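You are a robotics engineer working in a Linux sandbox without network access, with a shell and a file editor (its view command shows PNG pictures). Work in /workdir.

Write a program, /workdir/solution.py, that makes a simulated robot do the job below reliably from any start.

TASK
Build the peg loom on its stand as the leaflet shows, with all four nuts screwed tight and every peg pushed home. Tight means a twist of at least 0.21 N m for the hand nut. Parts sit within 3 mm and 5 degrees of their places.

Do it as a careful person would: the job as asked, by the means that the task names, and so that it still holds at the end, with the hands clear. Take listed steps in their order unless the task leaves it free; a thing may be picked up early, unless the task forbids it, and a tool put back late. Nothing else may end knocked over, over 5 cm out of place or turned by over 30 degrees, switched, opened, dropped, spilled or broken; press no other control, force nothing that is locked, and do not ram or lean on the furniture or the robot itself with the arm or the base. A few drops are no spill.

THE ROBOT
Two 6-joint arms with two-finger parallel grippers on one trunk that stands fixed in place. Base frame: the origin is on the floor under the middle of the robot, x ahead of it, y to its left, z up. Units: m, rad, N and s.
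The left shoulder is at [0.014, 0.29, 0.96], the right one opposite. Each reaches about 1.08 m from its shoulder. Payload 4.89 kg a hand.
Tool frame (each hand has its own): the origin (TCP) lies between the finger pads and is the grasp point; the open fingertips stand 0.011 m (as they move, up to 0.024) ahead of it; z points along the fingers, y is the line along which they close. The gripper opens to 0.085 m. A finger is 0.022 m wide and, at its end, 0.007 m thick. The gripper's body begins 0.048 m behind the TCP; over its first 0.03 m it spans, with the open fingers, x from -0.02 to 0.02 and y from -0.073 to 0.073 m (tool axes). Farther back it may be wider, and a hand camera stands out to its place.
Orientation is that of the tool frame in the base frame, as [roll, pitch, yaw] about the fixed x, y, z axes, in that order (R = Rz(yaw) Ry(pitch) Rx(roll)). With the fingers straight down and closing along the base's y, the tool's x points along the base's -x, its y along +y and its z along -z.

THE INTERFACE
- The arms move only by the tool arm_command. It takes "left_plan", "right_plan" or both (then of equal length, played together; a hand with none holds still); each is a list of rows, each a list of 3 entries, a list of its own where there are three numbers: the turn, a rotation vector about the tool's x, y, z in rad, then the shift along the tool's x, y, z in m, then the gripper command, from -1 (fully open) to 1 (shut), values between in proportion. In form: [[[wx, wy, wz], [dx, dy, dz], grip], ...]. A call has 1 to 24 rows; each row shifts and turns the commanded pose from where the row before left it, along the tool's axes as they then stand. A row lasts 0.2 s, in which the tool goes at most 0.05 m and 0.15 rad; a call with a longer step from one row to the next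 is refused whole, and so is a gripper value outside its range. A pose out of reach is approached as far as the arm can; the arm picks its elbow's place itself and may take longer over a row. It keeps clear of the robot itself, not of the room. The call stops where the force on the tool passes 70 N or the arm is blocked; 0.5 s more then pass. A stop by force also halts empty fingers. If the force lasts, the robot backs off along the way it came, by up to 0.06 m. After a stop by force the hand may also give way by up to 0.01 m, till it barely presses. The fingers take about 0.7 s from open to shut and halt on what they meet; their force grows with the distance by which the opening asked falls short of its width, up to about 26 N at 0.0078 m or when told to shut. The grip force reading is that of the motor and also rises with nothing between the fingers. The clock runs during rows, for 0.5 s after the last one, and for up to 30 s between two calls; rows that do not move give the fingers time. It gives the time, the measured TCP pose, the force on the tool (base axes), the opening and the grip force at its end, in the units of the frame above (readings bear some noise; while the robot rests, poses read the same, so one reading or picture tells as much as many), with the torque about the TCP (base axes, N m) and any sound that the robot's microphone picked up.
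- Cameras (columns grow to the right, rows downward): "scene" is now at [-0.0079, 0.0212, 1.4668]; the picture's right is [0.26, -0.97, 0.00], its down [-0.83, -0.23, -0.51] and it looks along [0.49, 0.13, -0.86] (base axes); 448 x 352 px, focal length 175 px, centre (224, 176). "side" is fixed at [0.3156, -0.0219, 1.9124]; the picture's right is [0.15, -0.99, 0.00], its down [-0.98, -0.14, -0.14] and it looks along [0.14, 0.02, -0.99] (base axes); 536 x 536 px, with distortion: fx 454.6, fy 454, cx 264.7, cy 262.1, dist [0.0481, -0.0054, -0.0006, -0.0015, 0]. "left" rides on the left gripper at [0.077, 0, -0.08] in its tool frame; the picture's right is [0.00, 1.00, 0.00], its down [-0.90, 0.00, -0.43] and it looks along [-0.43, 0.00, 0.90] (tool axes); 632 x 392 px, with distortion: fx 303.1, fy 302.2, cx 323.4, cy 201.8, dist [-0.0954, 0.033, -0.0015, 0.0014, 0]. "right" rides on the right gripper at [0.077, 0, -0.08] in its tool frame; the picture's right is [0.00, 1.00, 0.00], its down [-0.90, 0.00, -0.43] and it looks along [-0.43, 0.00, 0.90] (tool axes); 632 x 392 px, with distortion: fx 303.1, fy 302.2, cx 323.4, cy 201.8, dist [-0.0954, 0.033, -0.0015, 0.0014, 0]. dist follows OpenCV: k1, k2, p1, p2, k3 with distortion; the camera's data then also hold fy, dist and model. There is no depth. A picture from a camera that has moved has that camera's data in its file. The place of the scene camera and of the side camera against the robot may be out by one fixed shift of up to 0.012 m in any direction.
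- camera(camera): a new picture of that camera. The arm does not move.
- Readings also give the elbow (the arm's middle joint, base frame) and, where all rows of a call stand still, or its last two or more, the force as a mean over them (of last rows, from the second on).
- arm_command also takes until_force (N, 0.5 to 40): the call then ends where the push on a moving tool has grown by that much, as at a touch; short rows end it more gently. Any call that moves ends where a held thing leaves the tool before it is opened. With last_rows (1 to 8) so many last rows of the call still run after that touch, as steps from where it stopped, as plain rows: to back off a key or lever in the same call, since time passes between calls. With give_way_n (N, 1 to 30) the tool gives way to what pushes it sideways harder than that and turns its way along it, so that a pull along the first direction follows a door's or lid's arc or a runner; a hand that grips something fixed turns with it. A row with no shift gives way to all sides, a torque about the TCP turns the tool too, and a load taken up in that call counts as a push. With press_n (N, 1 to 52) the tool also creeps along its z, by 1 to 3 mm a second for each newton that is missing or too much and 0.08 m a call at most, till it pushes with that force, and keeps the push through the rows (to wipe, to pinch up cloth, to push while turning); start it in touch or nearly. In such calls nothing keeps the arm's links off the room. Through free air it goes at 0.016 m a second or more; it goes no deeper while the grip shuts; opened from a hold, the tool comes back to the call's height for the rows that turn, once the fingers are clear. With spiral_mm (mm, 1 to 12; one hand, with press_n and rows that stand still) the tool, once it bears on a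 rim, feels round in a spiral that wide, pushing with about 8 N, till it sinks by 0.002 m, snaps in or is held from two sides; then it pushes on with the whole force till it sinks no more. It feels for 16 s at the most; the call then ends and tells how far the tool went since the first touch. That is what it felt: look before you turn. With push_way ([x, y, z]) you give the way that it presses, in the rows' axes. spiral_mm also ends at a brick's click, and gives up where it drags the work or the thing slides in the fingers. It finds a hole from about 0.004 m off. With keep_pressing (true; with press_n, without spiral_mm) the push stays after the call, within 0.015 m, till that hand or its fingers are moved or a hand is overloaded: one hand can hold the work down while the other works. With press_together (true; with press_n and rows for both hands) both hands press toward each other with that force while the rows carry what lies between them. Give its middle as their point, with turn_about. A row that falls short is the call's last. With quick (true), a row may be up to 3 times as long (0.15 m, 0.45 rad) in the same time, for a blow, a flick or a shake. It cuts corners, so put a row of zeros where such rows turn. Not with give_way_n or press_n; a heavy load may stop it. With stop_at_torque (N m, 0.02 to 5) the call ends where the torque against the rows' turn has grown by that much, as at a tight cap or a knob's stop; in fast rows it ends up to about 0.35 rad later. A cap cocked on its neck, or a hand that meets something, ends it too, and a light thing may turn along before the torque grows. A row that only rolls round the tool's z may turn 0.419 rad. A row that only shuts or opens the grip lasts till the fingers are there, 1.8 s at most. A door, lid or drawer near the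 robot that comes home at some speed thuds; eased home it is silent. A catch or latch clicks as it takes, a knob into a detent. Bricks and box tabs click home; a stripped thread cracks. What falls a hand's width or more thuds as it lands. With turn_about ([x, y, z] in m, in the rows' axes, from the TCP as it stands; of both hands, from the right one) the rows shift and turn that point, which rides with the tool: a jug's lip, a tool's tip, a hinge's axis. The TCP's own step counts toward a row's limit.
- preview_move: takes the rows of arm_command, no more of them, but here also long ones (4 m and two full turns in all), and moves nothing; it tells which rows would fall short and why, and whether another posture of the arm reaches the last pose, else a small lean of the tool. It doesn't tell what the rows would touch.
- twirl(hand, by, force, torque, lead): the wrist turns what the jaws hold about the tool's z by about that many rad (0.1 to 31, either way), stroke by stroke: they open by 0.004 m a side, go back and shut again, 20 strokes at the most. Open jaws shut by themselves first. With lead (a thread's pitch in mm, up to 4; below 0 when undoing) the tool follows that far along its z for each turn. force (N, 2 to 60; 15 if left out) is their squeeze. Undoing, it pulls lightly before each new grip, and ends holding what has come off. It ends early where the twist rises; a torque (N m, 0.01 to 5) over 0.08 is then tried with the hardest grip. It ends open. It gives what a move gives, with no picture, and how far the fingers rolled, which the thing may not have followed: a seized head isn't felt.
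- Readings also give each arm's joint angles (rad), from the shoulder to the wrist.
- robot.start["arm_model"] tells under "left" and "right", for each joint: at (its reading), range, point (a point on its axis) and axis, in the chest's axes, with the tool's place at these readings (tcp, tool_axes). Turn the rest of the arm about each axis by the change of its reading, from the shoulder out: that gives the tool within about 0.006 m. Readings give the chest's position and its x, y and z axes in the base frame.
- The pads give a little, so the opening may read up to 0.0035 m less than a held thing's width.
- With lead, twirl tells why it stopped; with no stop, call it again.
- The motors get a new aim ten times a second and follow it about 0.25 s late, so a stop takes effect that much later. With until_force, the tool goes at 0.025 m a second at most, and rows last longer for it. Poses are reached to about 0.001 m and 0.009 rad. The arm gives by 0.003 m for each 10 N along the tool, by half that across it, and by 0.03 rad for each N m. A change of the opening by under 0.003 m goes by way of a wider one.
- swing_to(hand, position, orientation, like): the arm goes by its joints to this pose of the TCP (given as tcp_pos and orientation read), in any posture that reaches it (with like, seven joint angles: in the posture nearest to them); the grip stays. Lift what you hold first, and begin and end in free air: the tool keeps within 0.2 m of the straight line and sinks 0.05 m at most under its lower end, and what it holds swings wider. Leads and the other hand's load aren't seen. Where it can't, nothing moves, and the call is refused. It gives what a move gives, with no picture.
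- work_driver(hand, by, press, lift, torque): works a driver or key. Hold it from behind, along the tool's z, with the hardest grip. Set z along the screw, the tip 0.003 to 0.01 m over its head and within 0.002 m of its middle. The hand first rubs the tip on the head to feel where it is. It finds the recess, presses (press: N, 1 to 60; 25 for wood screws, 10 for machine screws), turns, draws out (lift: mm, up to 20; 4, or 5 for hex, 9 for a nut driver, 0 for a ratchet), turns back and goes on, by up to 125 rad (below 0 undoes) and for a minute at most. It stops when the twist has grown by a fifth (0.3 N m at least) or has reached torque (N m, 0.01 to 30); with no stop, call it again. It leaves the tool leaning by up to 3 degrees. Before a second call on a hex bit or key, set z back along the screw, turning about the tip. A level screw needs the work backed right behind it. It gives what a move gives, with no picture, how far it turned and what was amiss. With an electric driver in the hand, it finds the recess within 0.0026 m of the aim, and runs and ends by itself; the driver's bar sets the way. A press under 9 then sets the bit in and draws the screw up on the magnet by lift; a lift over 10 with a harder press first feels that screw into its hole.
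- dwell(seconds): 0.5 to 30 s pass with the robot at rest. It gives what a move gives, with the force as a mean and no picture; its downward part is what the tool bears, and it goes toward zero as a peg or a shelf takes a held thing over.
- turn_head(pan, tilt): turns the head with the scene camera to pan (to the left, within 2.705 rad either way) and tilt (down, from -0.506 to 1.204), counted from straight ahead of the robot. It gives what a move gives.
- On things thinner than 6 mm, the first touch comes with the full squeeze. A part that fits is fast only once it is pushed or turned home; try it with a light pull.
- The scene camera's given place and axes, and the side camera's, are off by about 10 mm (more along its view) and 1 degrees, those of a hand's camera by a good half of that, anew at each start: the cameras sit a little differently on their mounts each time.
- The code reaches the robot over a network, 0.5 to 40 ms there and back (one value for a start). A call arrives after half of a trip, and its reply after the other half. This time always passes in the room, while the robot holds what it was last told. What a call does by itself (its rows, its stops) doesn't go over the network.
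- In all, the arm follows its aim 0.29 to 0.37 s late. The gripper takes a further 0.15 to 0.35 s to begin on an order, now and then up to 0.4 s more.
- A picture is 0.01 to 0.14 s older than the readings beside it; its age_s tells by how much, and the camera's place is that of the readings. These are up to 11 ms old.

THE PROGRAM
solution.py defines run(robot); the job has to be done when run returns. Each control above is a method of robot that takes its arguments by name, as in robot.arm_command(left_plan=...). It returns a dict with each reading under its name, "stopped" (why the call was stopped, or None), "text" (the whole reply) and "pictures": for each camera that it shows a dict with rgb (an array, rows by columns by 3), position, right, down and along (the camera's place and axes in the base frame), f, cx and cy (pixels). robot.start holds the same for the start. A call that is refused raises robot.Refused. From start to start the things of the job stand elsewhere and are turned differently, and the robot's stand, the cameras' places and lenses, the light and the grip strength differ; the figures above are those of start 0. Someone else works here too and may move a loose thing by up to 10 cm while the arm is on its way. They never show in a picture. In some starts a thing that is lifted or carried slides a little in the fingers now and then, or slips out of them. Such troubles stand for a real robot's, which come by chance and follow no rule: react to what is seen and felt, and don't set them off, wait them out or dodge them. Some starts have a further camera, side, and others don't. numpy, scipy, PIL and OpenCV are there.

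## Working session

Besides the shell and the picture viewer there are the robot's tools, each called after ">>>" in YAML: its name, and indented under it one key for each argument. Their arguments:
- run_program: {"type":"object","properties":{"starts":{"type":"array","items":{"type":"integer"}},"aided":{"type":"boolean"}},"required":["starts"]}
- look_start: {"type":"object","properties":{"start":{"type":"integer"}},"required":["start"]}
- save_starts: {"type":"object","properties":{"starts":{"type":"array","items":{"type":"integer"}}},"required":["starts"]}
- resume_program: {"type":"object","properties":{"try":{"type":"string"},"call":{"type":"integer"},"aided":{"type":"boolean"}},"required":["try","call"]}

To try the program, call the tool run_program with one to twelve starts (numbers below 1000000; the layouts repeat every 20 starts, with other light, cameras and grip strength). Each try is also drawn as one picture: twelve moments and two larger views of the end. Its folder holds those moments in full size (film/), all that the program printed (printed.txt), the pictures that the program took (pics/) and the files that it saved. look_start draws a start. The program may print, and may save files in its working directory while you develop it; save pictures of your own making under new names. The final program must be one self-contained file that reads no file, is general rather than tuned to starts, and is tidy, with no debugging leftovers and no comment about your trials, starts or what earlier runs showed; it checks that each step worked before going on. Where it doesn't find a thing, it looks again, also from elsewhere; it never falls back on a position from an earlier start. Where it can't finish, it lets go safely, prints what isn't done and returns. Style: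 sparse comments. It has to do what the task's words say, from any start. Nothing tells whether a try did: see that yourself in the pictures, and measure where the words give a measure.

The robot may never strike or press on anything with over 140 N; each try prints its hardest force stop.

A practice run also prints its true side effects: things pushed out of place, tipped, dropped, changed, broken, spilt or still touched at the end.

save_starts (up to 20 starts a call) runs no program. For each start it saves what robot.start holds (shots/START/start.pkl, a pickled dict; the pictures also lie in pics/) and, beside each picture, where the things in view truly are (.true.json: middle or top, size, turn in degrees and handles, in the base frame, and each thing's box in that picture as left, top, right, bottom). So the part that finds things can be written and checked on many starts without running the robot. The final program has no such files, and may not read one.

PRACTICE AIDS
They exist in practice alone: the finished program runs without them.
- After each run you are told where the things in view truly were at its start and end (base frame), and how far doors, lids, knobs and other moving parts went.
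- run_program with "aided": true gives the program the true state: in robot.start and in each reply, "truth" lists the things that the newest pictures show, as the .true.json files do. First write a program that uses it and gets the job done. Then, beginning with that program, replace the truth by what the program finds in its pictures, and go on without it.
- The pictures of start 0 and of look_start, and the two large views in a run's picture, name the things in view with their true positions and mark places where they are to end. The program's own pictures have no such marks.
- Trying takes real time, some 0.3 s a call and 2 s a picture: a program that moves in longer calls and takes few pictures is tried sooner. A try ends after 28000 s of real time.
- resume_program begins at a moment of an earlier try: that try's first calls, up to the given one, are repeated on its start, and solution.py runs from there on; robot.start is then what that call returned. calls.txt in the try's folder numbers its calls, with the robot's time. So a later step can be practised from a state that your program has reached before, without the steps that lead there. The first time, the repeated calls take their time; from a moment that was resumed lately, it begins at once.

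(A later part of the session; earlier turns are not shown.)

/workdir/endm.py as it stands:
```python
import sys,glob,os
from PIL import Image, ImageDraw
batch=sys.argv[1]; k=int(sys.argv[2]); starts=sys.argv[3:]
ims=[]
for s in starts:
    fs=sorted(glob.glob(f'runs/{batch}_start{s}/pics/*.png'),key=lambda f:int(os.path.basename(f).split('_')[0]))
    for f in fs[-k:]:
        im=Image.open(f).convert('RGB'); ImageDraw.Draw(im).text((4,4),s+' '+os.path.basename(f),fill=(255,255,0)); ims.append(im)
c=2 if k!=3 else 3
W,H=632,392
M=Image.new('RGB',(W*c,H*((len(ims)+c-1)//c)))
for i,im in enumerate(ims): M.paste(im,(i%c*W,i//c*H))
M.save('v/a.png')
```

View /workdir/v/e1.png

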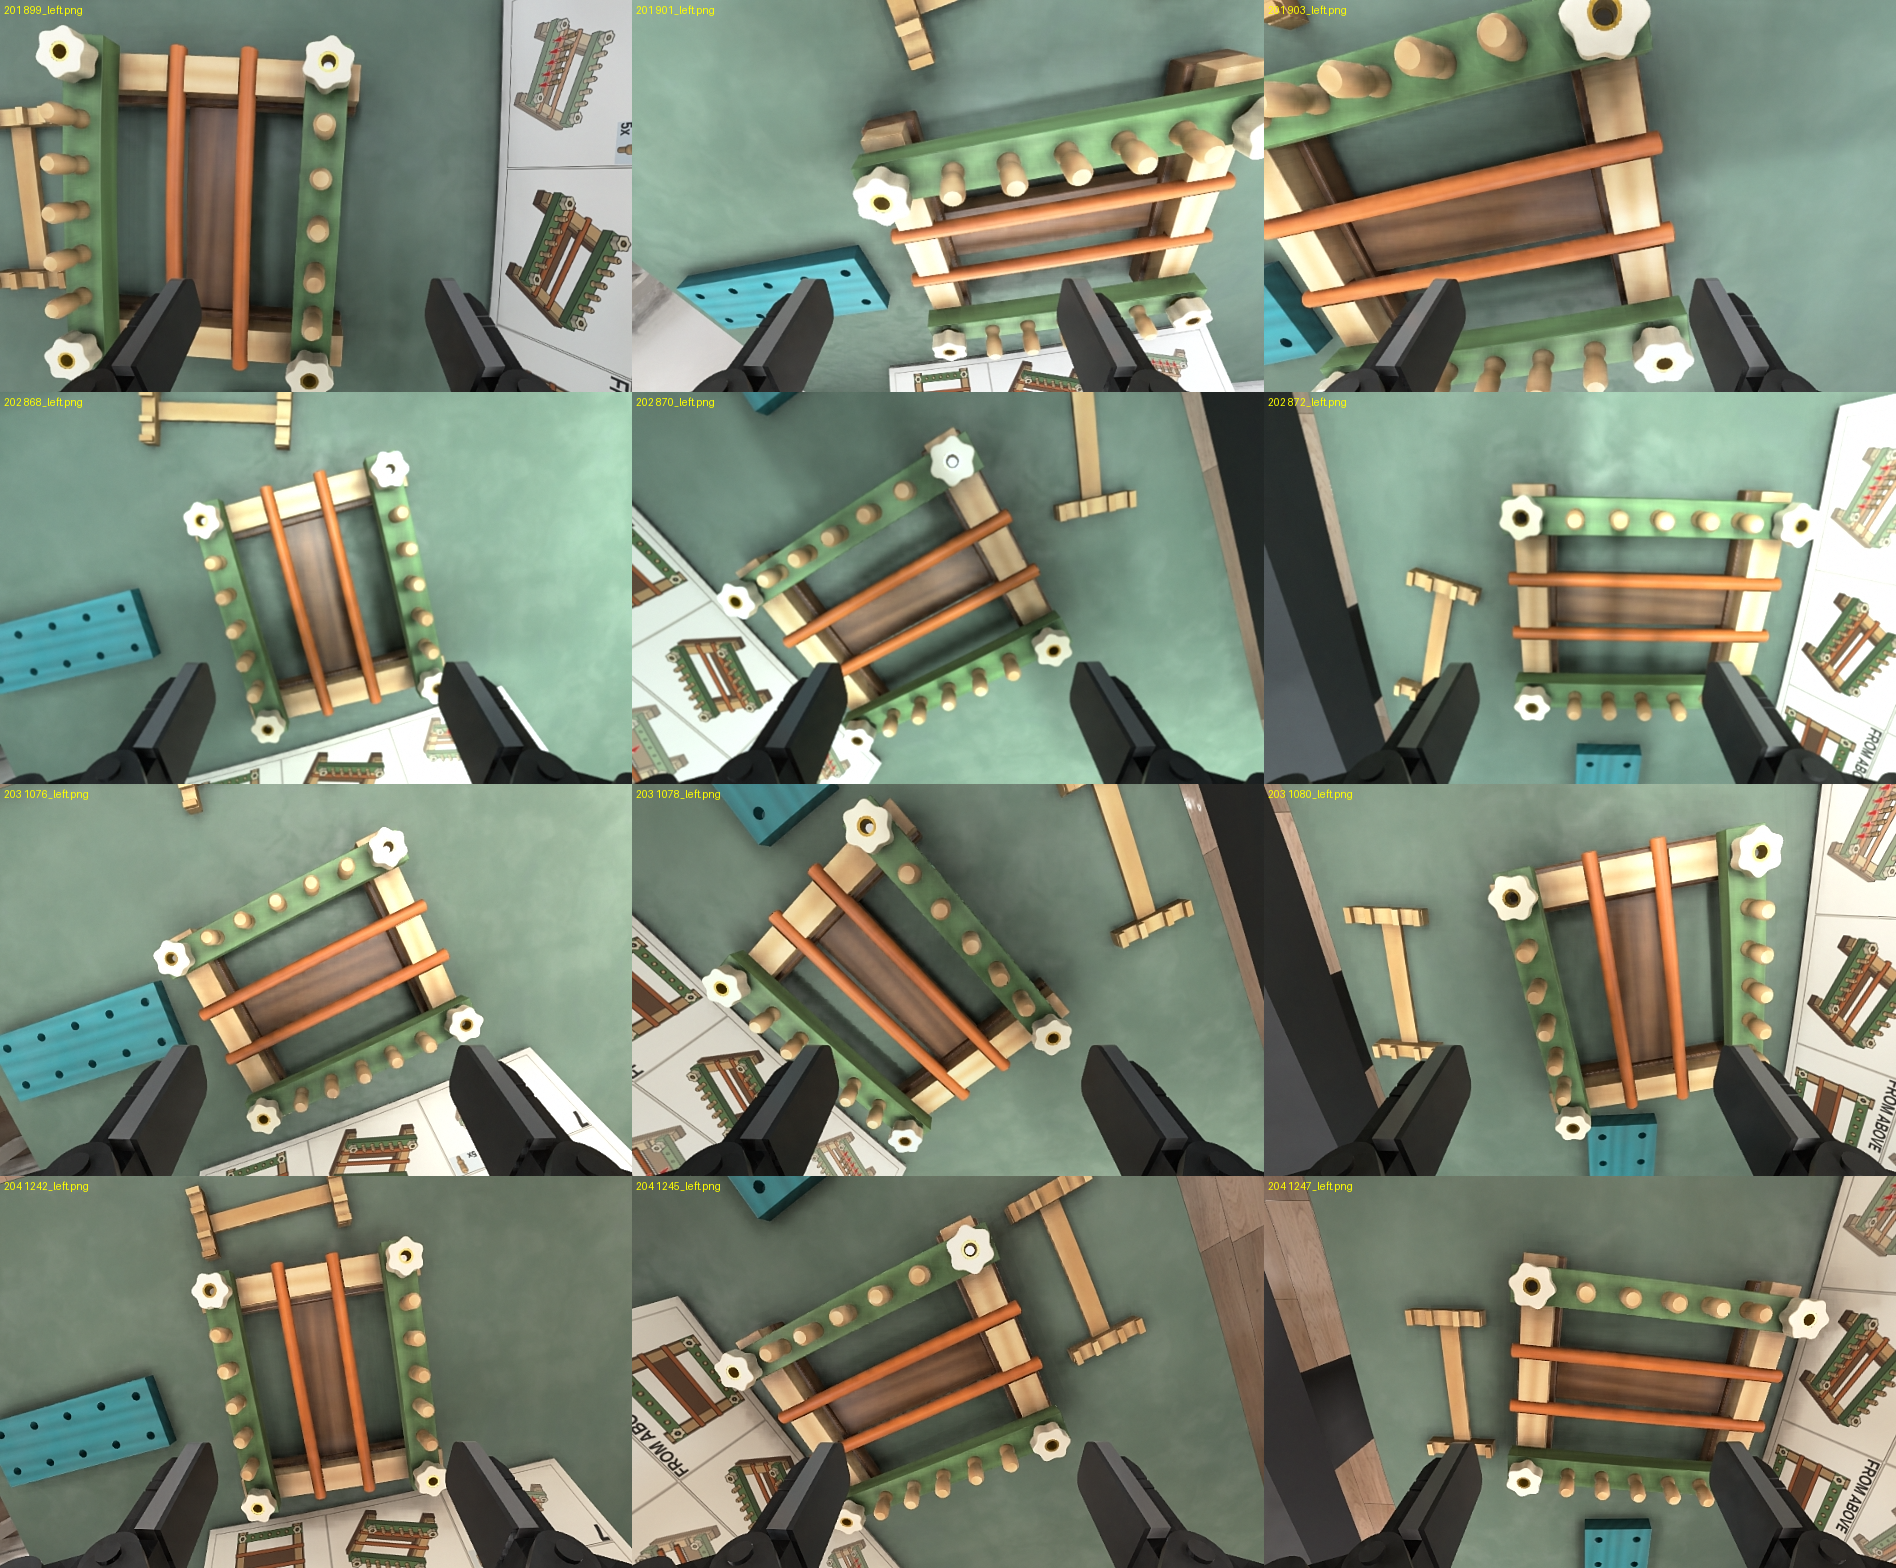

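View /workdir/v/e2.png

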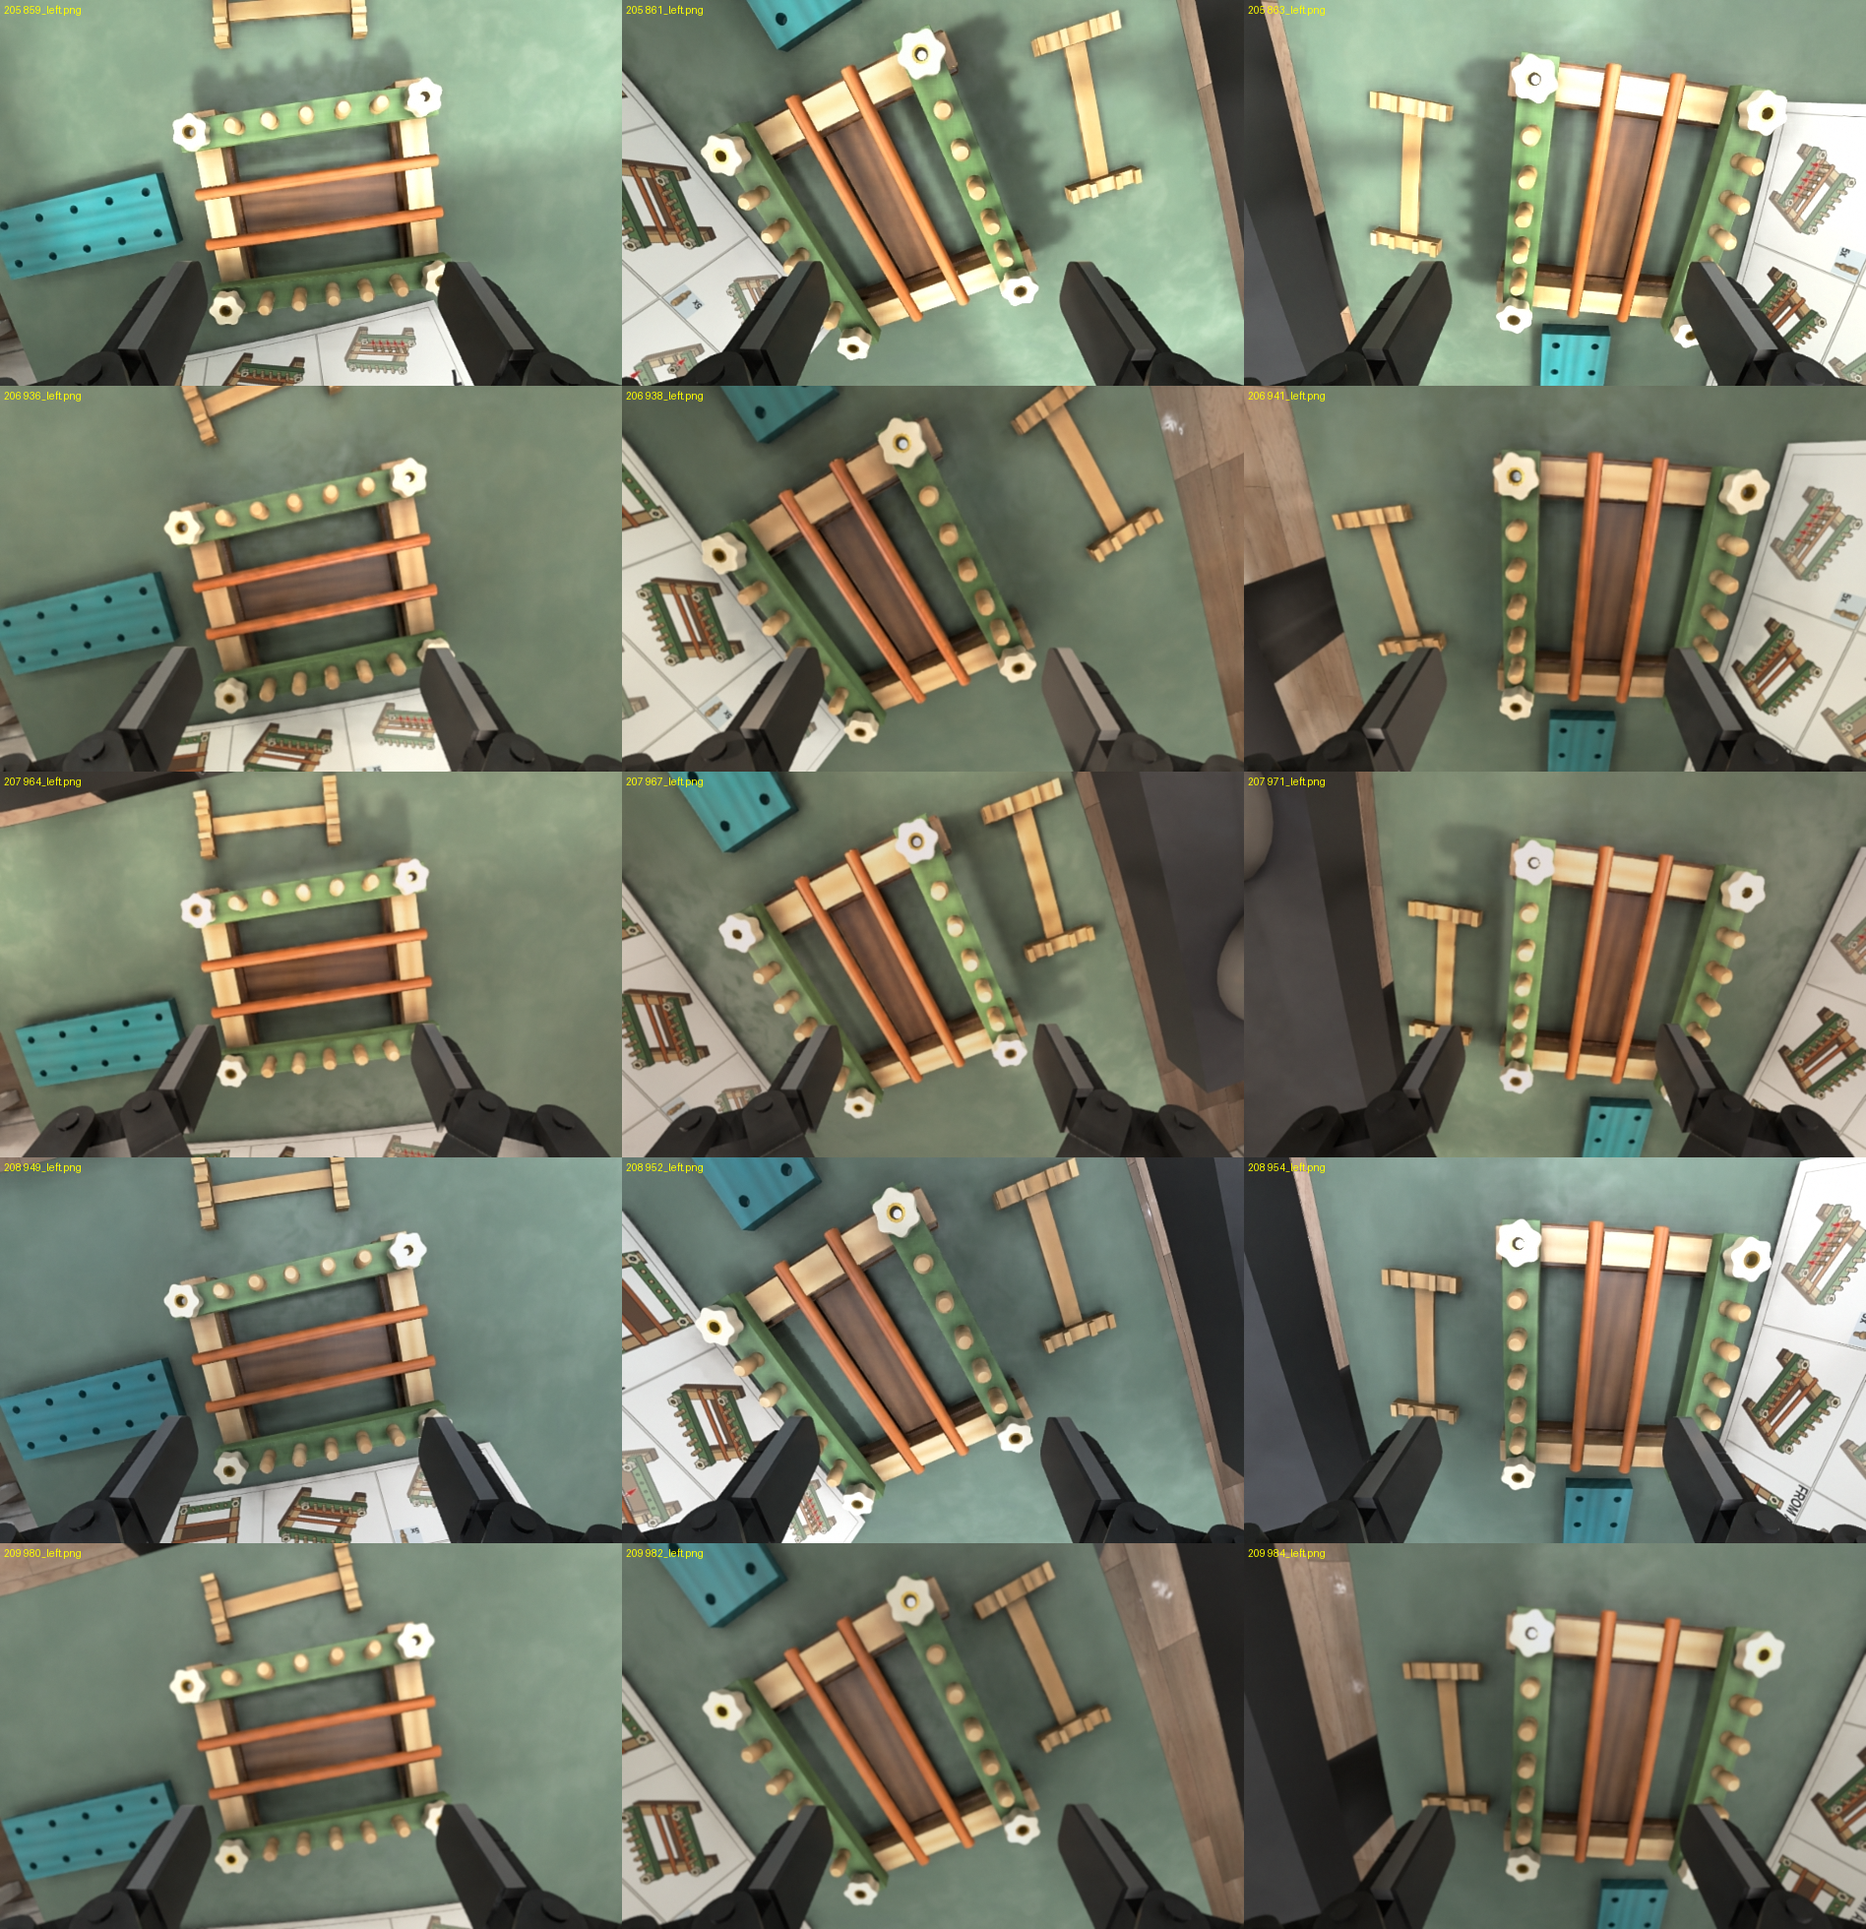

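>>> run_program:
  starts: [210,211,212,213,214,215,216,217,218,219]

```text
start 210: the program ran to its end; ended at 1497 s after 828 calls; force stops 0; side effects: none; picture: runs/044_start210/film.png
truly, at the start (base frame, m): loom stand middle [0.47, 0.134, 0.773], turned -90.0 degrees; notched rail middle [0.44, 0.282, 0.749], turned 0.0 degrees; peg bar middle [0.385, 0.343, 0.749], turned 6.0 degrees; lease rod middle [0.286, 0.127, 0.758], turned -87.0 degrees; warp peg middle [0.396, -0.168, 0.76], turned -48.0 degrees; warp peg middle [0.414, -0.021, 0.76], turned 157.0 degrees; warp peg middle [0.286, -0.102, 0.76], turned 56.0 degrees; warp peg middle [0.678, -0.042, 0.76], turned 157.0 degrees; warp peg middle [0.421, -0.073, 0.76], turned 16.0 degrees; notched rail middle [0.396, 0.428, 0.749], turned 0.0 degrees; peg bar middle [0.462, 0.507, 0.749], turned -16.0 degrees; lease rod middle [0.33, 0.129, 0.758], turned -87.0 degrees; warp peg middle [0.509, -0.019, 0.76], turned 54.0 degrees; warp peg middle [0.362, -0.21, 0.76], turned 137.0 degrees; warp peg middle [0.377, -0.043, 0.76], turned -96.0 degrees; warp peg middle [0.564, -0.02, 0.76], turned -178.0 degrees
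truly, at the end (base frame, m): loom stand middle [0.471, 0.136, 0.773], turned -91.0 degrees; notched rail middle [0.471, 0.236, 0.769], turned -1.0 degrees; peg bar middle [0.553, 0.135, 0.787], turned -91.0 degrees; lease rod middle [0.444, 0.137, 0.775], turned -91.0 degrees; warp peg middle [0.389, 0.168, 0.802], turned -26.0 degrees; warp peg middle [0.553, 0.135, 0.802], turned -177.0 degrees; warp peg middle [0.389, 0.137, 0.802], turned 88.0 degrees; warp peg middle [0.553, 0.166, 0.802], turned 176.0 degrees; warp peg middle [0.389, 0.107, 0.802], turned 32.0 degrees; notched rail middle [0.469, 0.036, 0.769], turned -1.0 degrees; peg bar middle [0.389, 0.137, 0.787], turned -90.0 degrees; lease rod middle [0.496, 0.136, 0.775], turned -91.0 degrees; warp peg middle [0.553, 0.104, 0.802], turned 74.0 degrees; warp peg middle [0.389, 0.199, 0.802], turned 167.0 degrees; warp peg middle [0.554, 0.197, 0.802], turned -94.0 degrees; warp peg middle [0.552, 0.073, 0.802], turned -175.0 degrees
trying again: the bar was not caught squarely
the loom is built

start 211: the program ran to its end; ended at 1653 s after 873 calls; force stops 0; side effects: none; picture: runs/044_start211/film.png
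truly, at the start (base frame, m): loom stand middle [0.565, 0.244, 0.773], turned -88.0 degrees; notched rail middle [0.471, 0.434, 0.749], turned 2.0 degrees; peg bar middle [0.458, 0.485, 0.749], turned 0.0 degrees; lease rod middle [0.323, 0.255, 0.758], turned -91.0 degrees; warp peg middle [0.496, -0.112, 0.76], turned -161.0 degrees; warp peg middle [0.335, 0.103, 0.76], turned -94.0 degrees; warp peg middle [0.641, 0.057, 0.76], turned 173.0 degrees; warp peg middle [0.496, 0.089, 0.76], turned -8.0 degrees; warp peg middle [0.484, 0.058, 0.76], turned -176.0 degrees; notched rail middle [0.543, 0.544, 0.749], turned 1.0 degrees; peg bar middle [0.562, 0.639, 0.749], turned -22.0 degrees; lease rod middle [0.367, 0.254, 0.758], turned -91.0 degrees; warp peg middle [0.672, -0.119, 0.76], turned -12.0 degrees; warp peg middle [0.48, -0.068, 0.76], turned -108.0 degrees; warp peg middle [0.371, 0.066, 0.76], turned 71.0 degrees; warp peg middle [0.716, 0.002, 0.76], turned 168.0 degrees
truly, at the end (base frame, m): loom stand middle [0.567, 0.245, 0.773], turned -89.0 degrees; notched rail middle [0.564, 0.345, 0.769], turned 1.0 degrees; peg bar middle [0.649, 0.247, 0.787], turned -89.0 degrees; lease rod middle [0.541, 0.244, 0.775], turned -88.0 degrees; warp peg middle [0.484, 0.274, 0.802], turned -132.0 degrees; warp peg middle [0.486, 0.213, 0.802], turned -79.0 degrees; warp peg middle [0.649, 0.216, 0.802], turned -179.0 degrees; warp peg middle [0.649, 0.247, 0.802], turned 17.0 degrees; warp peg middle [0.648, 0.278, 0.802], turned -155.0 degrees; notched rail middle [0.569, 0.145, 0.769], turned 2.0 degrees; peg bar middle [0.485, 0.243, 0.787], turned -89.0 degrees; lease rod middle [0.593, 0.247, 0.775], turned -88.0 degrees; warp peg middle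 [0.483, 0.305, 0.802], turned -24.0 degrees; warp peg middle [0.485, 0.243, 0.802], turned -81.0 degrees; warp peg middle [0.487, 0.181, 0.802], turned 83.0 degrees; warp peg middle [0.647, 0.309, 0.802], turned -161.0 degrees
trying again: the nut was not caught squarely
the loom is built

start 212: the program ran to its end; ended at 1631 s after 917 calls; force stops 0; side effects: none; picture: runs/044_start212/film.png
truly, at the start (base frame, m): loom stand middle [0.492, 0.11, 0.773], turned -90.0 degrees; notched rail middle [0.438, 0.285, 0.749], turned -171.0 degrees; peg bar middle [0.469, 0.351, 0.749], turned -179.0 degrees; lease rod middle [0.289, 0.115, 0.758], turned -98.0 degrees; warp peg middle [0.675, -0.1, 0.76], turned -138.0 degrees; warp peg middle [0.33, -0.152, 0.76], turned 87.0 degrees; warp peg middle [0.398, -0.247, 0.76], turned 14.0 degrees; warp peg middle [0.296, -0.163, 0.76], turned -97.0 degrees; warp peg middle [0.432, -0.242, 0.76], turned -19.0 degrees; notched rail middle [0.44, 0.4, 0.749], turned 0.0 degrees; peg bar middle [0.553, 0.474, 0.749], turned 165.0 degrees; lease rod middle [0.333, 0.109, 0.758], turned -98.0 degrees; warp peg middle [0.349, -0.042, 0.76], turned -113.0 degrees; warp peg middle [0.394, -0.118, 0.76], turned -160.0 degrees; warp peg middle [0.304, -0.205, 0.76], turned -77.0 degrees; warp peg middle [0.671, -0.272, 0.76], turned 19.0 degrees
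truly, at the end (base frame, m): loom stand middle [0.489, 0.112, 0.773], turned -91.0 degrees; notched rail middle [0.49, 0.213, 0.769], turned 179.0 degrees; peg bar middle [0.57, 0.111, 0.787], turned 89.0 degrees; lease rod middle [0.462, 0.113, 0.775], turned -91.0 degrees; warp peg middle [0.568, 0.049, 0.802], turned -138.0 degrees; warp peg middle [0.571, 0.173, 0.802], turned 133.0 degrees; warp peg middle [0.406, 0.146, 0.802], turned 34.0 degrees; warp peg middle [0.404, 0.053, 0.802], turned -72.0 degrees; warp peg middle [0.406, 0.115, 0.802], turned 9.0 degrees; notched rail middle [0.486, 0.013, 0.769], turned -1.0 degrees; peg bar middle [0.406, 0.115, 0.787], turned 89.0 degrees; lease rod middle [0.514, 0.113, 0.775], turned -91.0 degrees; warp peg middle [0.569, 0.08, 0.802], turned -97.0 degrees; warp peg middle [0.57, 0.111, 0.802], turned -130.0 degrees; warp peg middle [0.406, 0.084, 0.802], turned -48.0 degrees; warp peg middle [0.407, 0.177, 0.802], turned 64.0 degrees
the loom is built

start 213: the program ran to its end; ended at 1518 s after 891 calls; force stops 0; side effects: none; picture: runs/044_start213/film.png
truly, at the start (base frame, m): loom stand middle [0.43, 0.19, 0.773], turned -90.0 degrees; notched rail middle [0.311, 0.367, 0.749], turned 178.0 degrees; peg bar middle [0.345, 0.435, 0.749], turned -4.0 degrees; lease rod middle [0.223, 0.208, 0.758], turned -89.0 degrees; warp peg middle [0.55, -0.047, 0.76], turned -126.0 degrees; warp peg middle [0.222, 0.025, 0.76], turned -94.0 degrees; warp peg middle [0.289, -0.177, 0.76], turned -81.0 degrees; warp peg middle [0.396, -0.11, 0.76], turned -74.0 degrees; warp peg middle [0.254, 0.049, 0.76], turned 157.0 degrees; notched rail middle [0.418, 0.503, 0.749],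 turned -2.0 degrees; peg bar middle [0.344, 0.577, 0.749], turned -11.0 degrees; lease rod middle [0.267, 0.209, 0.758], turned -89.0 degrees; warp peg middle [0.344, -0.12, 0.76], turned -103.0 degrees; warp peg middle [0.552, 0.043, 0.76], turned -137.0 degrees; warp peg middle [0.251, -0.075, 0.76], turned -35.0 degrees; warp peg middle [0.382, -0.02, 0.76], turned -129.0 degrees
truly, at the end (base frame, m): loom stand middle [0.43, 0.192, 0.773], turned -92.0 degrees; notched rail middle [0.433, 0.292, 0.769], turned 178.0 degrees; peg bar middle [0.512, 0.19, 0.787], turned -92.0 degrees; lease rod middle [0.404, 0.193, 0.775], turned -92.0 degrees; warp peg middle [0.511, 0.159, 0.802], turned -110.0 degrees; warp peg middle [0.514, 0.252, 0.802], turned -50.0 degrees; warp peg middle [0.349, 0.226, 0.802], turned -37.0 degrees; warp peg middle [0.347, 0.164, 0.802], turned -20.0 degrees; warp peg middle [0.513, 0.221, 0.802], turned -165.0 degrees; notched rail middle [0.427, 0.093, 0.769], turned 178.0 degrees; peg bar middle [0.348, 0.195, 0.787], turned -92.0 degrees; lease rod middle [0.456, 0.19, 0.775], turned -92.0 degrees; warp peg middle [0.347, 0.195, 0.802], turned -69.0 degrees; warp peg middle [0.509, 0.128, 0.802], turned -138.0 degrees; warp peg middle [0.346, 0.133, 0.802], turned 8.0 degrees; warp peg middle [0.512, 0.19, 0.802], turned -102.0 degrees
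trying again: the rail has slipped out
the loom is built

start 214: the program ran to its end; ended at 1723 s after 951 calls; force stops 0; side effects: none; picture: runs/044_start214/film.png
truly, at the start (base frame, m): loom stand middle [0.447, 0.213, 0.773], turned -91.0 degrees; notched rail middle [0.396, 0.372, 0.749], turned -3.0 degrees; peg bar middle [0.469, 0.456, 0.749], turned -15.0 degrees; lease rod middle [0.222, 0.175, 0.758], turned -91.0 degrees; warp peg middle [0.58, 0.101, 0.76], turned 22.0 degrees; warp peg middle [0.38, 0.056, 0.76], turned -58.0 degrees; warp peg middle [0.618, -0.071, 0.76], turned 152.0 degrees; warp peg middle [0.38, -0.043, 0.76], turned 172.0 degrees; warp peg middle [0.245, 0.026, 0.76], turned 71.0 degrees; notched rail middle [0.424, 0.553, 0.749], turned 2.0 degrees; peg bar middle [0.448, 0.615, 0.749], turned 6.0 degrees; lease rod middle [0.266, 0.175, 0.758], turned -91.0 degrees; warp peg middle [0.323, -0.055, 0.76], turned 153.0 degrees; warp peg middle [0.488, -0.18, 0.746], turned 161.0 degrees; warp peg middle [0.36, 0.008, 0.76], turned 73.0 degrees; warp peg middle [0.283, -0.108, 0.76], turned 69.0 degrees
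truly, at the end (base frame, m): loom stand middle [0.445, 0.212, 0.773], turned -92.0 degrees; notched rail middle [0.45, 0.312, 0.769], turned -2.0 degrees; peg bar middle [0.527, 0.208, 0.787], turned -92.0 degrees; lease rod middle [0.419, 0.214, 0.775], turned -93.0 degrees; warp peg middle [0.524, 0.146, 0.802], turned 3.0 degrees; warp peg middle [0.525, 0.177, 0.802], turned -35.0 degrees; warp peg middle [0.529, 0.27, 0.802], turned 165.0 degrees; warp peg middle [0.528, 0.239, 0.802], turned -160.0 degrees; warp peg middle [0.36, 0.153, 0.802], turned 86.0 degrees; notched rail middle [0.441, 0.112, 0.769], turned -2.0 degrees; peg bar middle [0.363, 0.215, 0.787], turned -92.0 degrees; lease rod middle [0.471, 0.21, 0.775], turned -93.0 degrees; warp peg middle [0.362, 0.184, 0.802], turned 179.0 degrees; warp peg middle [0.365, 0.277, 0.802], turned -81.0 degrees; warp peg middle [0.527, 0.208, 0.802], turned 84.0 degrees; warp peg middle [0.363, 0.215, 0.802], turned 116.0 degrees
trying again: the nut was not caught squarely
trying again: the nut has slipped out
the loom is built

start 215: the program ran to its end; ended at 1594 s after 846 calls; force stops 0; side effects: none; picture: runs/044_start215/film.png
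truly, at the start (base frame, m): loom stand middle [0.737, 0.058, 0.773], turned -141.0 degrees; notched rail middle [0.791, 0.245, 0.749], turned -44.0 degrees; peg bar middle [0.88, 0.237, 0.749], turned -47.0 degrees; lease rod middle [0.562, 0.17, 0.758], turned -133.0 degrees; warp peg middle [0.381, -0.124, 0.76], turned -69.0 degrees; warp peg middle [0.463, -0.221, 0.76], turned -47.0 degrees; warp peg middle [0.626, -0.284, 0.76], turned 59.0 degrees; warp peg middle [0.497, -0.043, 0.76], turned -135.0 degrees; warp peg middle [0.372, 0.013, 0.76], turned 133.0 degrees; notched rail middle [0.882, 0.318, 0.749], turned -46.0 degrees; peg bar middle [1.017, 0.324, 0.749], turned 151.0 degrees; lease rod middle [0.595, 0.14, 0.758], turned -133.0 degrees; warp peg middle [0.546, 0.007, 0.76], turned 2.0 degrees; warp peg middle [0.635, -0.177, 0.76], turned -49.0 degrees; warp peg middle [0.468, 0.0, 0.76], turned -8.0 degrees; warp peg middle [0.445, 0.139, 0.76], turned 104.0 degrees
truly, at the end (base frame, m): loom stand middle [0.737, 0.06, 0.773], turned -142.0 degrees; notched rail middle [0.816, 0.122, 0.769], turned -52.0 degrees; peg bar middle [0.788, -0.005, 0.787], turned -142.0 degrees; lease rod middle [0.72, 0.08, 0.775], turned -142.0 degrees; warp peg middle [0.686, 0.124, 0.802], turned -37.0 degrees; warp peg middle [0.735, 0.163, 0.802], turned -35.0 degrees; warp peg middle [0.711, 0.144, 0.802], turned 97.0 degrees; warp peg middle [0.813, 0.015, 0.802], turned -146.0 degrees; warp peg middle [0.662, 0.105, 0.802], turned 151.0 degrees; notched rail middle [0.659, -0.002, 0.769], turned -52.0 degrees; peg bar middle [0.686, 0.124, 0.787], turned -142.0 degrees; lease rod middle [0.753, 0.04, 0.775], turned -142.0 degrees; warp peg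 middle [0.764, -0.024, 0.802], turned -16.0 degrees; warp peg middle [0.739, -0.043, 0.802], turned -55.0 degrees; warp peg middle [0.837, 0.034, 0.802], turned -27.0 degrees; warp peg middle [0.638, 0.086, 0.802], turned 53.0 degrees
trying again: the bar has slipped out
the loom is built

start 216: the program ran to its end; ended at 1595 s after 878 calls; force stops 0; side effects: none; picture: runs/044_start216/film.png
truly, at the start (base frame, m): loom stand middle [0.435, 0.217, 0.773], turned -91.0 degrees; notched rail middle [0.369, 0.373, 0.749], turned -176.0 degrees; peg bar middle [0.442, 0.44, 0.749], turned -2.0 degrees; lease rod middle [0.239, 0.205, 0.758], turned -84.0 degrees; warp peg middle [0.57, 0.043, 0.76], turned -65.0 degrees; warp peg middle [0.357, -0.142, 0.76], turned -24.0 degrees; warp peg middle [0.542, 0.001, 0.76], turned -74.0 degrees; warp peg middle [0.621, -0.133, 0.76], turned 179.0 degrees; warp peg middle [0.216, -0.005, 0.76], turned -79.0 degrees; notched rail middle [0.34, 0.522, 0.749], turned -8.0 degrees; peg bar middle [0.468, 0.594, 0.749], turned 3.0 degrees; lease rod middle [0.282, 0.21, 0.758], turned -84.0 degrees; warp peg middle [0.574, 0.134, 0.76], turned 19.0 degrees; warp peg middle [0.589, -0.118, 0.76], turned 80.0 degrees; warp peg middle [0.256, -0.167, 0.76], turned 96.0 degrees; warp peg middle [0.528, -0.051, 0.76], turned -84.0 degrees
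truly, at the end (base frame, m): loom stand middle [0.435, 0.217, 0.773], turned -91.0 degrees; notched rail middle [0.437, 0.317, 0.769], turned 179.0 degrees; peg bar middle [0.517, 0.215, 0.787], turned -91.0 degrees; lease rod middle [0.409, 0.217, 0.775], turned -91.0 degrees; warp peg middle [0.517, 0.184, 0.802], turned -53.0 degrees; warp peg middle [0.353, 0.188, 0.802], turned -4.0 degrees; warp peg middle [0.517, 0.215, 0.802], turned -62.0 degrees; warp peg middle [0.355, 0.281, 0.802], turned -147.0 degrees; warp peg middle [0.352, 0.157, 0.802], turned -31.0 degrees; notched rail middle [0.432, 0.117, 0.769], turned -1.0 degrees; peg bar middle [0.354, 0.219, 0.787], turned -91.0 degrees; lease rod middle [0.461, 0.215, 0.775], turned -91.0 degrees; warp peg middle [0.515, 0.153, 0.802], turned 72.0 degrees; warp peg middle [0.355, 0.25, 0.802], turned 117.0 degrees; warp peg middle [0.354, 0.219, 0.802], turned 140.0 degrees; warp peg middle [0.517, 0.246, 0.802], turned -48.0 degrees
trying again: the peg has slipped out
the loom is built

start 217: the program ran to its end; ended at 2263 s after 1249 calls; force stops 0; side effects: none; picture: runs/044_start217/film.png
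truly, at the start (base frame, m): loom stand middle [0.702, 0.087, 0.773], turned -133.0 degrees; notched rail middle [0.77, 0.265, 0.749], turned -58.0 degrees; peg bar middle [0.797, 0.341, 0.749], turned -45.0 degrees; lease rod middle [0.559, 0.219, 0.758], turned -135.0 degrees; warp peg middle [0.676, -0.263, 0.76], turned 99.0 degrees; warp peg middle [0.429, -0.009, 0.76], turned 57.0 degrees; warp peg middle [0.635, -0.11, 0.76], turned -130.0 degrees; warp peg middle [0.628, -0.148, 0.76], turned 103.0 degrees; warp peg middle [0.408, 0.02, 0.76], turned -165.0 degrees; notched rail middle [0.897, 0.329, 0.749], turned -45.0 degrees; peg bar middle [0.99, 0.332, 0.749], turned -58.0 degrees; lease rod middle [0.59, 0.188, 0.758], turned -135.0 degrees; warp peg middle [0.476, 0.084, 0.76], turned 36.0 degrees; warp peg middle [0.644, -0.297, 0.76], turned -168.0 degrees; warp peg middle [0.722, -0.094, 0.76], turned -17.0 degrees; warp peg middle [0.451, 0.043, 0.76], turned -172.0 degrees
truly, at the end (base frame, m): loom stand middle [0.704, 0.087, 0.773], turned -136.0 degrees; notched rail middle [0.775, 0.157, 0.769], turned -46.0 degrees; peg bar middle [0.762, 0.029, 0.787], turned -136.0 degrees; lease rod middle [0.686, 0.106, 0.775], turned -136.0 degrees; warp peg middle [0.647, 0.147, 0.802], turned 116.0 degrees; warp peg middle [0.603, 0.103, 0.802], turned 95.0 degrees; warp peg middle [0.762, 0.029, 0.802], turned -167.0 degrees; warp peg middle [0.784, 0.051, 0.802], turned 107.0 degrees; warp peg middle [0.625, 0.125, 0.802], turned -147.0 degrees; notched rail middle [0.632, 0.017, 0.769], turned -46.0 degrees; peg bar middle [0.647, 0.146, 0.787], turned -135.0 degrees; lease rod middle [0.722, 0.069, 0.775], turned -136.0 degrees;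 warp peg middle [0.691, 0.19, 0.802], turned 25.0 degrees; warp peg middle [0.669, 0.168, 0.802], turned -109.0 degrees; warp peg middle [0.74, 0.008, 0.802], turned 20.0 degrees; warp peg middle [0.806, 0.073, 0.802], turned 125.0 degrees
trying again: the nut has slipped out
trying again: the nut was not caught squarely
trying again: the peg has slipped out
trying again: the peg has slipped out
trying again: the peg has slipped out
the loom is built

start 218: the program ran to its end; ended at 1567 s after 839 calls; force stops 0; side effects: none; picture: runs/044_start218/film.png
truly, at the start (base frame, m): loom stand middle [0.483, 0.223, 0.773], turned -87.0 degrees; notched rail middle [0.44, 0.382, 0.749], turned 0.0 degrees; peg bar middle [0.425, 0.432, 0.749], turned -179.0 degrees; lease rod middle [0.272, 0.217, 0.758], turned -94.0 degrees; warp peg middle [0.364, -0.063, 0.76], turned 56.0 degrees; warp peg middle [0.263, -0.055, 0.76], turned 152.0 degrees; warp peg middle [0.513, -0.175, 0.76], turned -122.0 degrees; warp peg middle [0.617, 0.086, 0.76], turned 20.0 degrees; warp peg middle [0.552, -0.035, 0.746], turned 102.0 degrees; notched rail middle [0.456, 0.518, 0.749], turned 3.0 degrees; peg bar middle [0.528, 0.601, 0.749], turned -9.0 degrees; lease rod middle [0.316, 0.214, 0.758], turned -94.0 degrees; warp peg middle [0.329, -0.114, 0.76], turned 94.0 degrees; warp peg middle [0.397, -0.063, 0.76], turned 92.0 degrees; warp peg middle [0.696, 0.056, 0.76], turned 121.0 degrees; warp peg middle [0.391, -0.126, 0.76], turned 77.0 degrees
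truly, at the end (base frame, m): loom stand middle [0.483, 0.221, 0.773], turned -88.0 degrees; notched rail middle [0.478, 0.321, 0.769], turned 3.0 degrees; peg bar middle [0.565, 0.226, 0.787], turned 92.0 degrees; lease rod middle [0.456, 0.22, 0.775], turned -88.0 degrees; warp peg middle [0.562, 0.288, 0.802], turned 117.0 degrees; warp peg middle [0.403, 0.156, 0.802], turned -147.0 degrees; warp peg middle [0.399, 0.249, 0.802], turned -106.0 degrees; warp peg middle [0.567, 0.164, 0.802], turned 30.0 degrees; warp peg middle [0.397, 0.28, 0.802], turned 66.0 degrees; notched rail middle [0.487, 0.122, 0.769], turned 3.0 degrees; peg bar middle [0.4, 0.218, 0.787], turned -88.0 degrees; lease rod middle [0.508, 0.223, 0.775], turned -87.0 degrees; warp peg middle [0.402, 0.187, 0.802], turned 124.0 degrees; warp peg middle [0.563, 0.256, 0.802], turned 124.0 degrees; warp peg middle [0.566, 0.195, 0.802], turned 123.0 degrees; warp peg middle [0.4, 0.219, 0.802], turned 103.0 degrees
the loom is built

start 219: the program ran to its end; ended at 1492 s after 819 calls; force stops 0; side effects: none; picture: runs/044_start219/film.png
truly, at the start (base frame, m): loom stand middle [0.513, 0.128, 0.773], turned -93.0 degrees; notched rail middle [0.44, 0.282, 0.749], turned 0.0 degrees; peg bar middle [0.479, 0.337, 0.749], turned -1.0 degrees; lease rod middle [0.313, 0.112, 0.758], turned -81.0 degrees; warp peg middle [0.592, -0.09, 0.76], turned -66.0 degrees; warp peg middle [0.439, -0.256, 0.76], turned 148.0 degrees; warp peg middle [0.35, -0.036, 0.76], turned -147.0 degrees; warp peg middle [0.615, -0.257, 0.76], turned -171.0 degrees; warp peg middle [0.582, -0.038, 0.76], turned -92.0 degrees; notched rail middle [0.475, 0.41, 0.749],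 turned -8.0 degrees; peg bar middle [0.471, 0.474, 0.749], turned -3.0 degrees; lease rod middle [0.356, 0.119, 0.758], turned -81.0 degrees; warp peg middle [0.453, -0.028, 0.76], turned -7.0 degrees; warp peg middle [0.658, -0.126, 0.76], turned 1.0 degrees; warp peg middle [0.436, -0.105, 0.76], turned 114.0 degrees; warp peg middle [0.67, -0.078, 0.76], turned -107.0 degrees
truly, at the end (base frame, m): loom stand middle [0.513, 0.129, 0.773], turned -94.0 degrees; notched rail middle [0.52, 0.229, 0.769], turned -3.0 degrees; peg bar middle [0.595, 0.124, 0.787], turned -94.0 degrees; lease rod middle [0.487, 0.131, 0.775], turned -94.0 degrees; warp peg middle [0.593, 0.094, 0.802], turned -44.0 degrees; warp peg middle [0.433, 0.166, 0.802], turned -175.0 degrees; warp peg middle [0.427, 0.073, 0.802], turned -117.0 degrees; warp peg middle [0.436, 0.197, 0.802], turned 168.0 degrees; warp peg middle [0.59, 0.063, 0.802], turned -85.0 degrees; notched rail middle [0.506, 0.03, 0.769], turned -4.0 degrees; peg bar middle [0.431, 0.135, 0.787], turned -94.0 degrees; lease rod middle [0.539, 0.127, 0.775], turned -94.0 degrees; warp peg middle [0.594, 0.125, 0.802], turned 6.0 degrees; warp peg middle [0.431, 0.135, 0.802], turned 5.0 degrees; warp peg middle [0.429, 0.104, 0.802], turned 124.0 degrees; warp peg middle [0.598, 0.186, 0.802], turned -97.0 degrees
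trying again: no loose rod is in sight
the loom is built
```

```bash
cd /workdir; python endm.py 044 3 210 211 212 213 214; cp v/a.png v/e1.png; python endm.py 044 3 215 216 217 218 219; cp v/a.png v/e2.png
```

```text
(no output)
```

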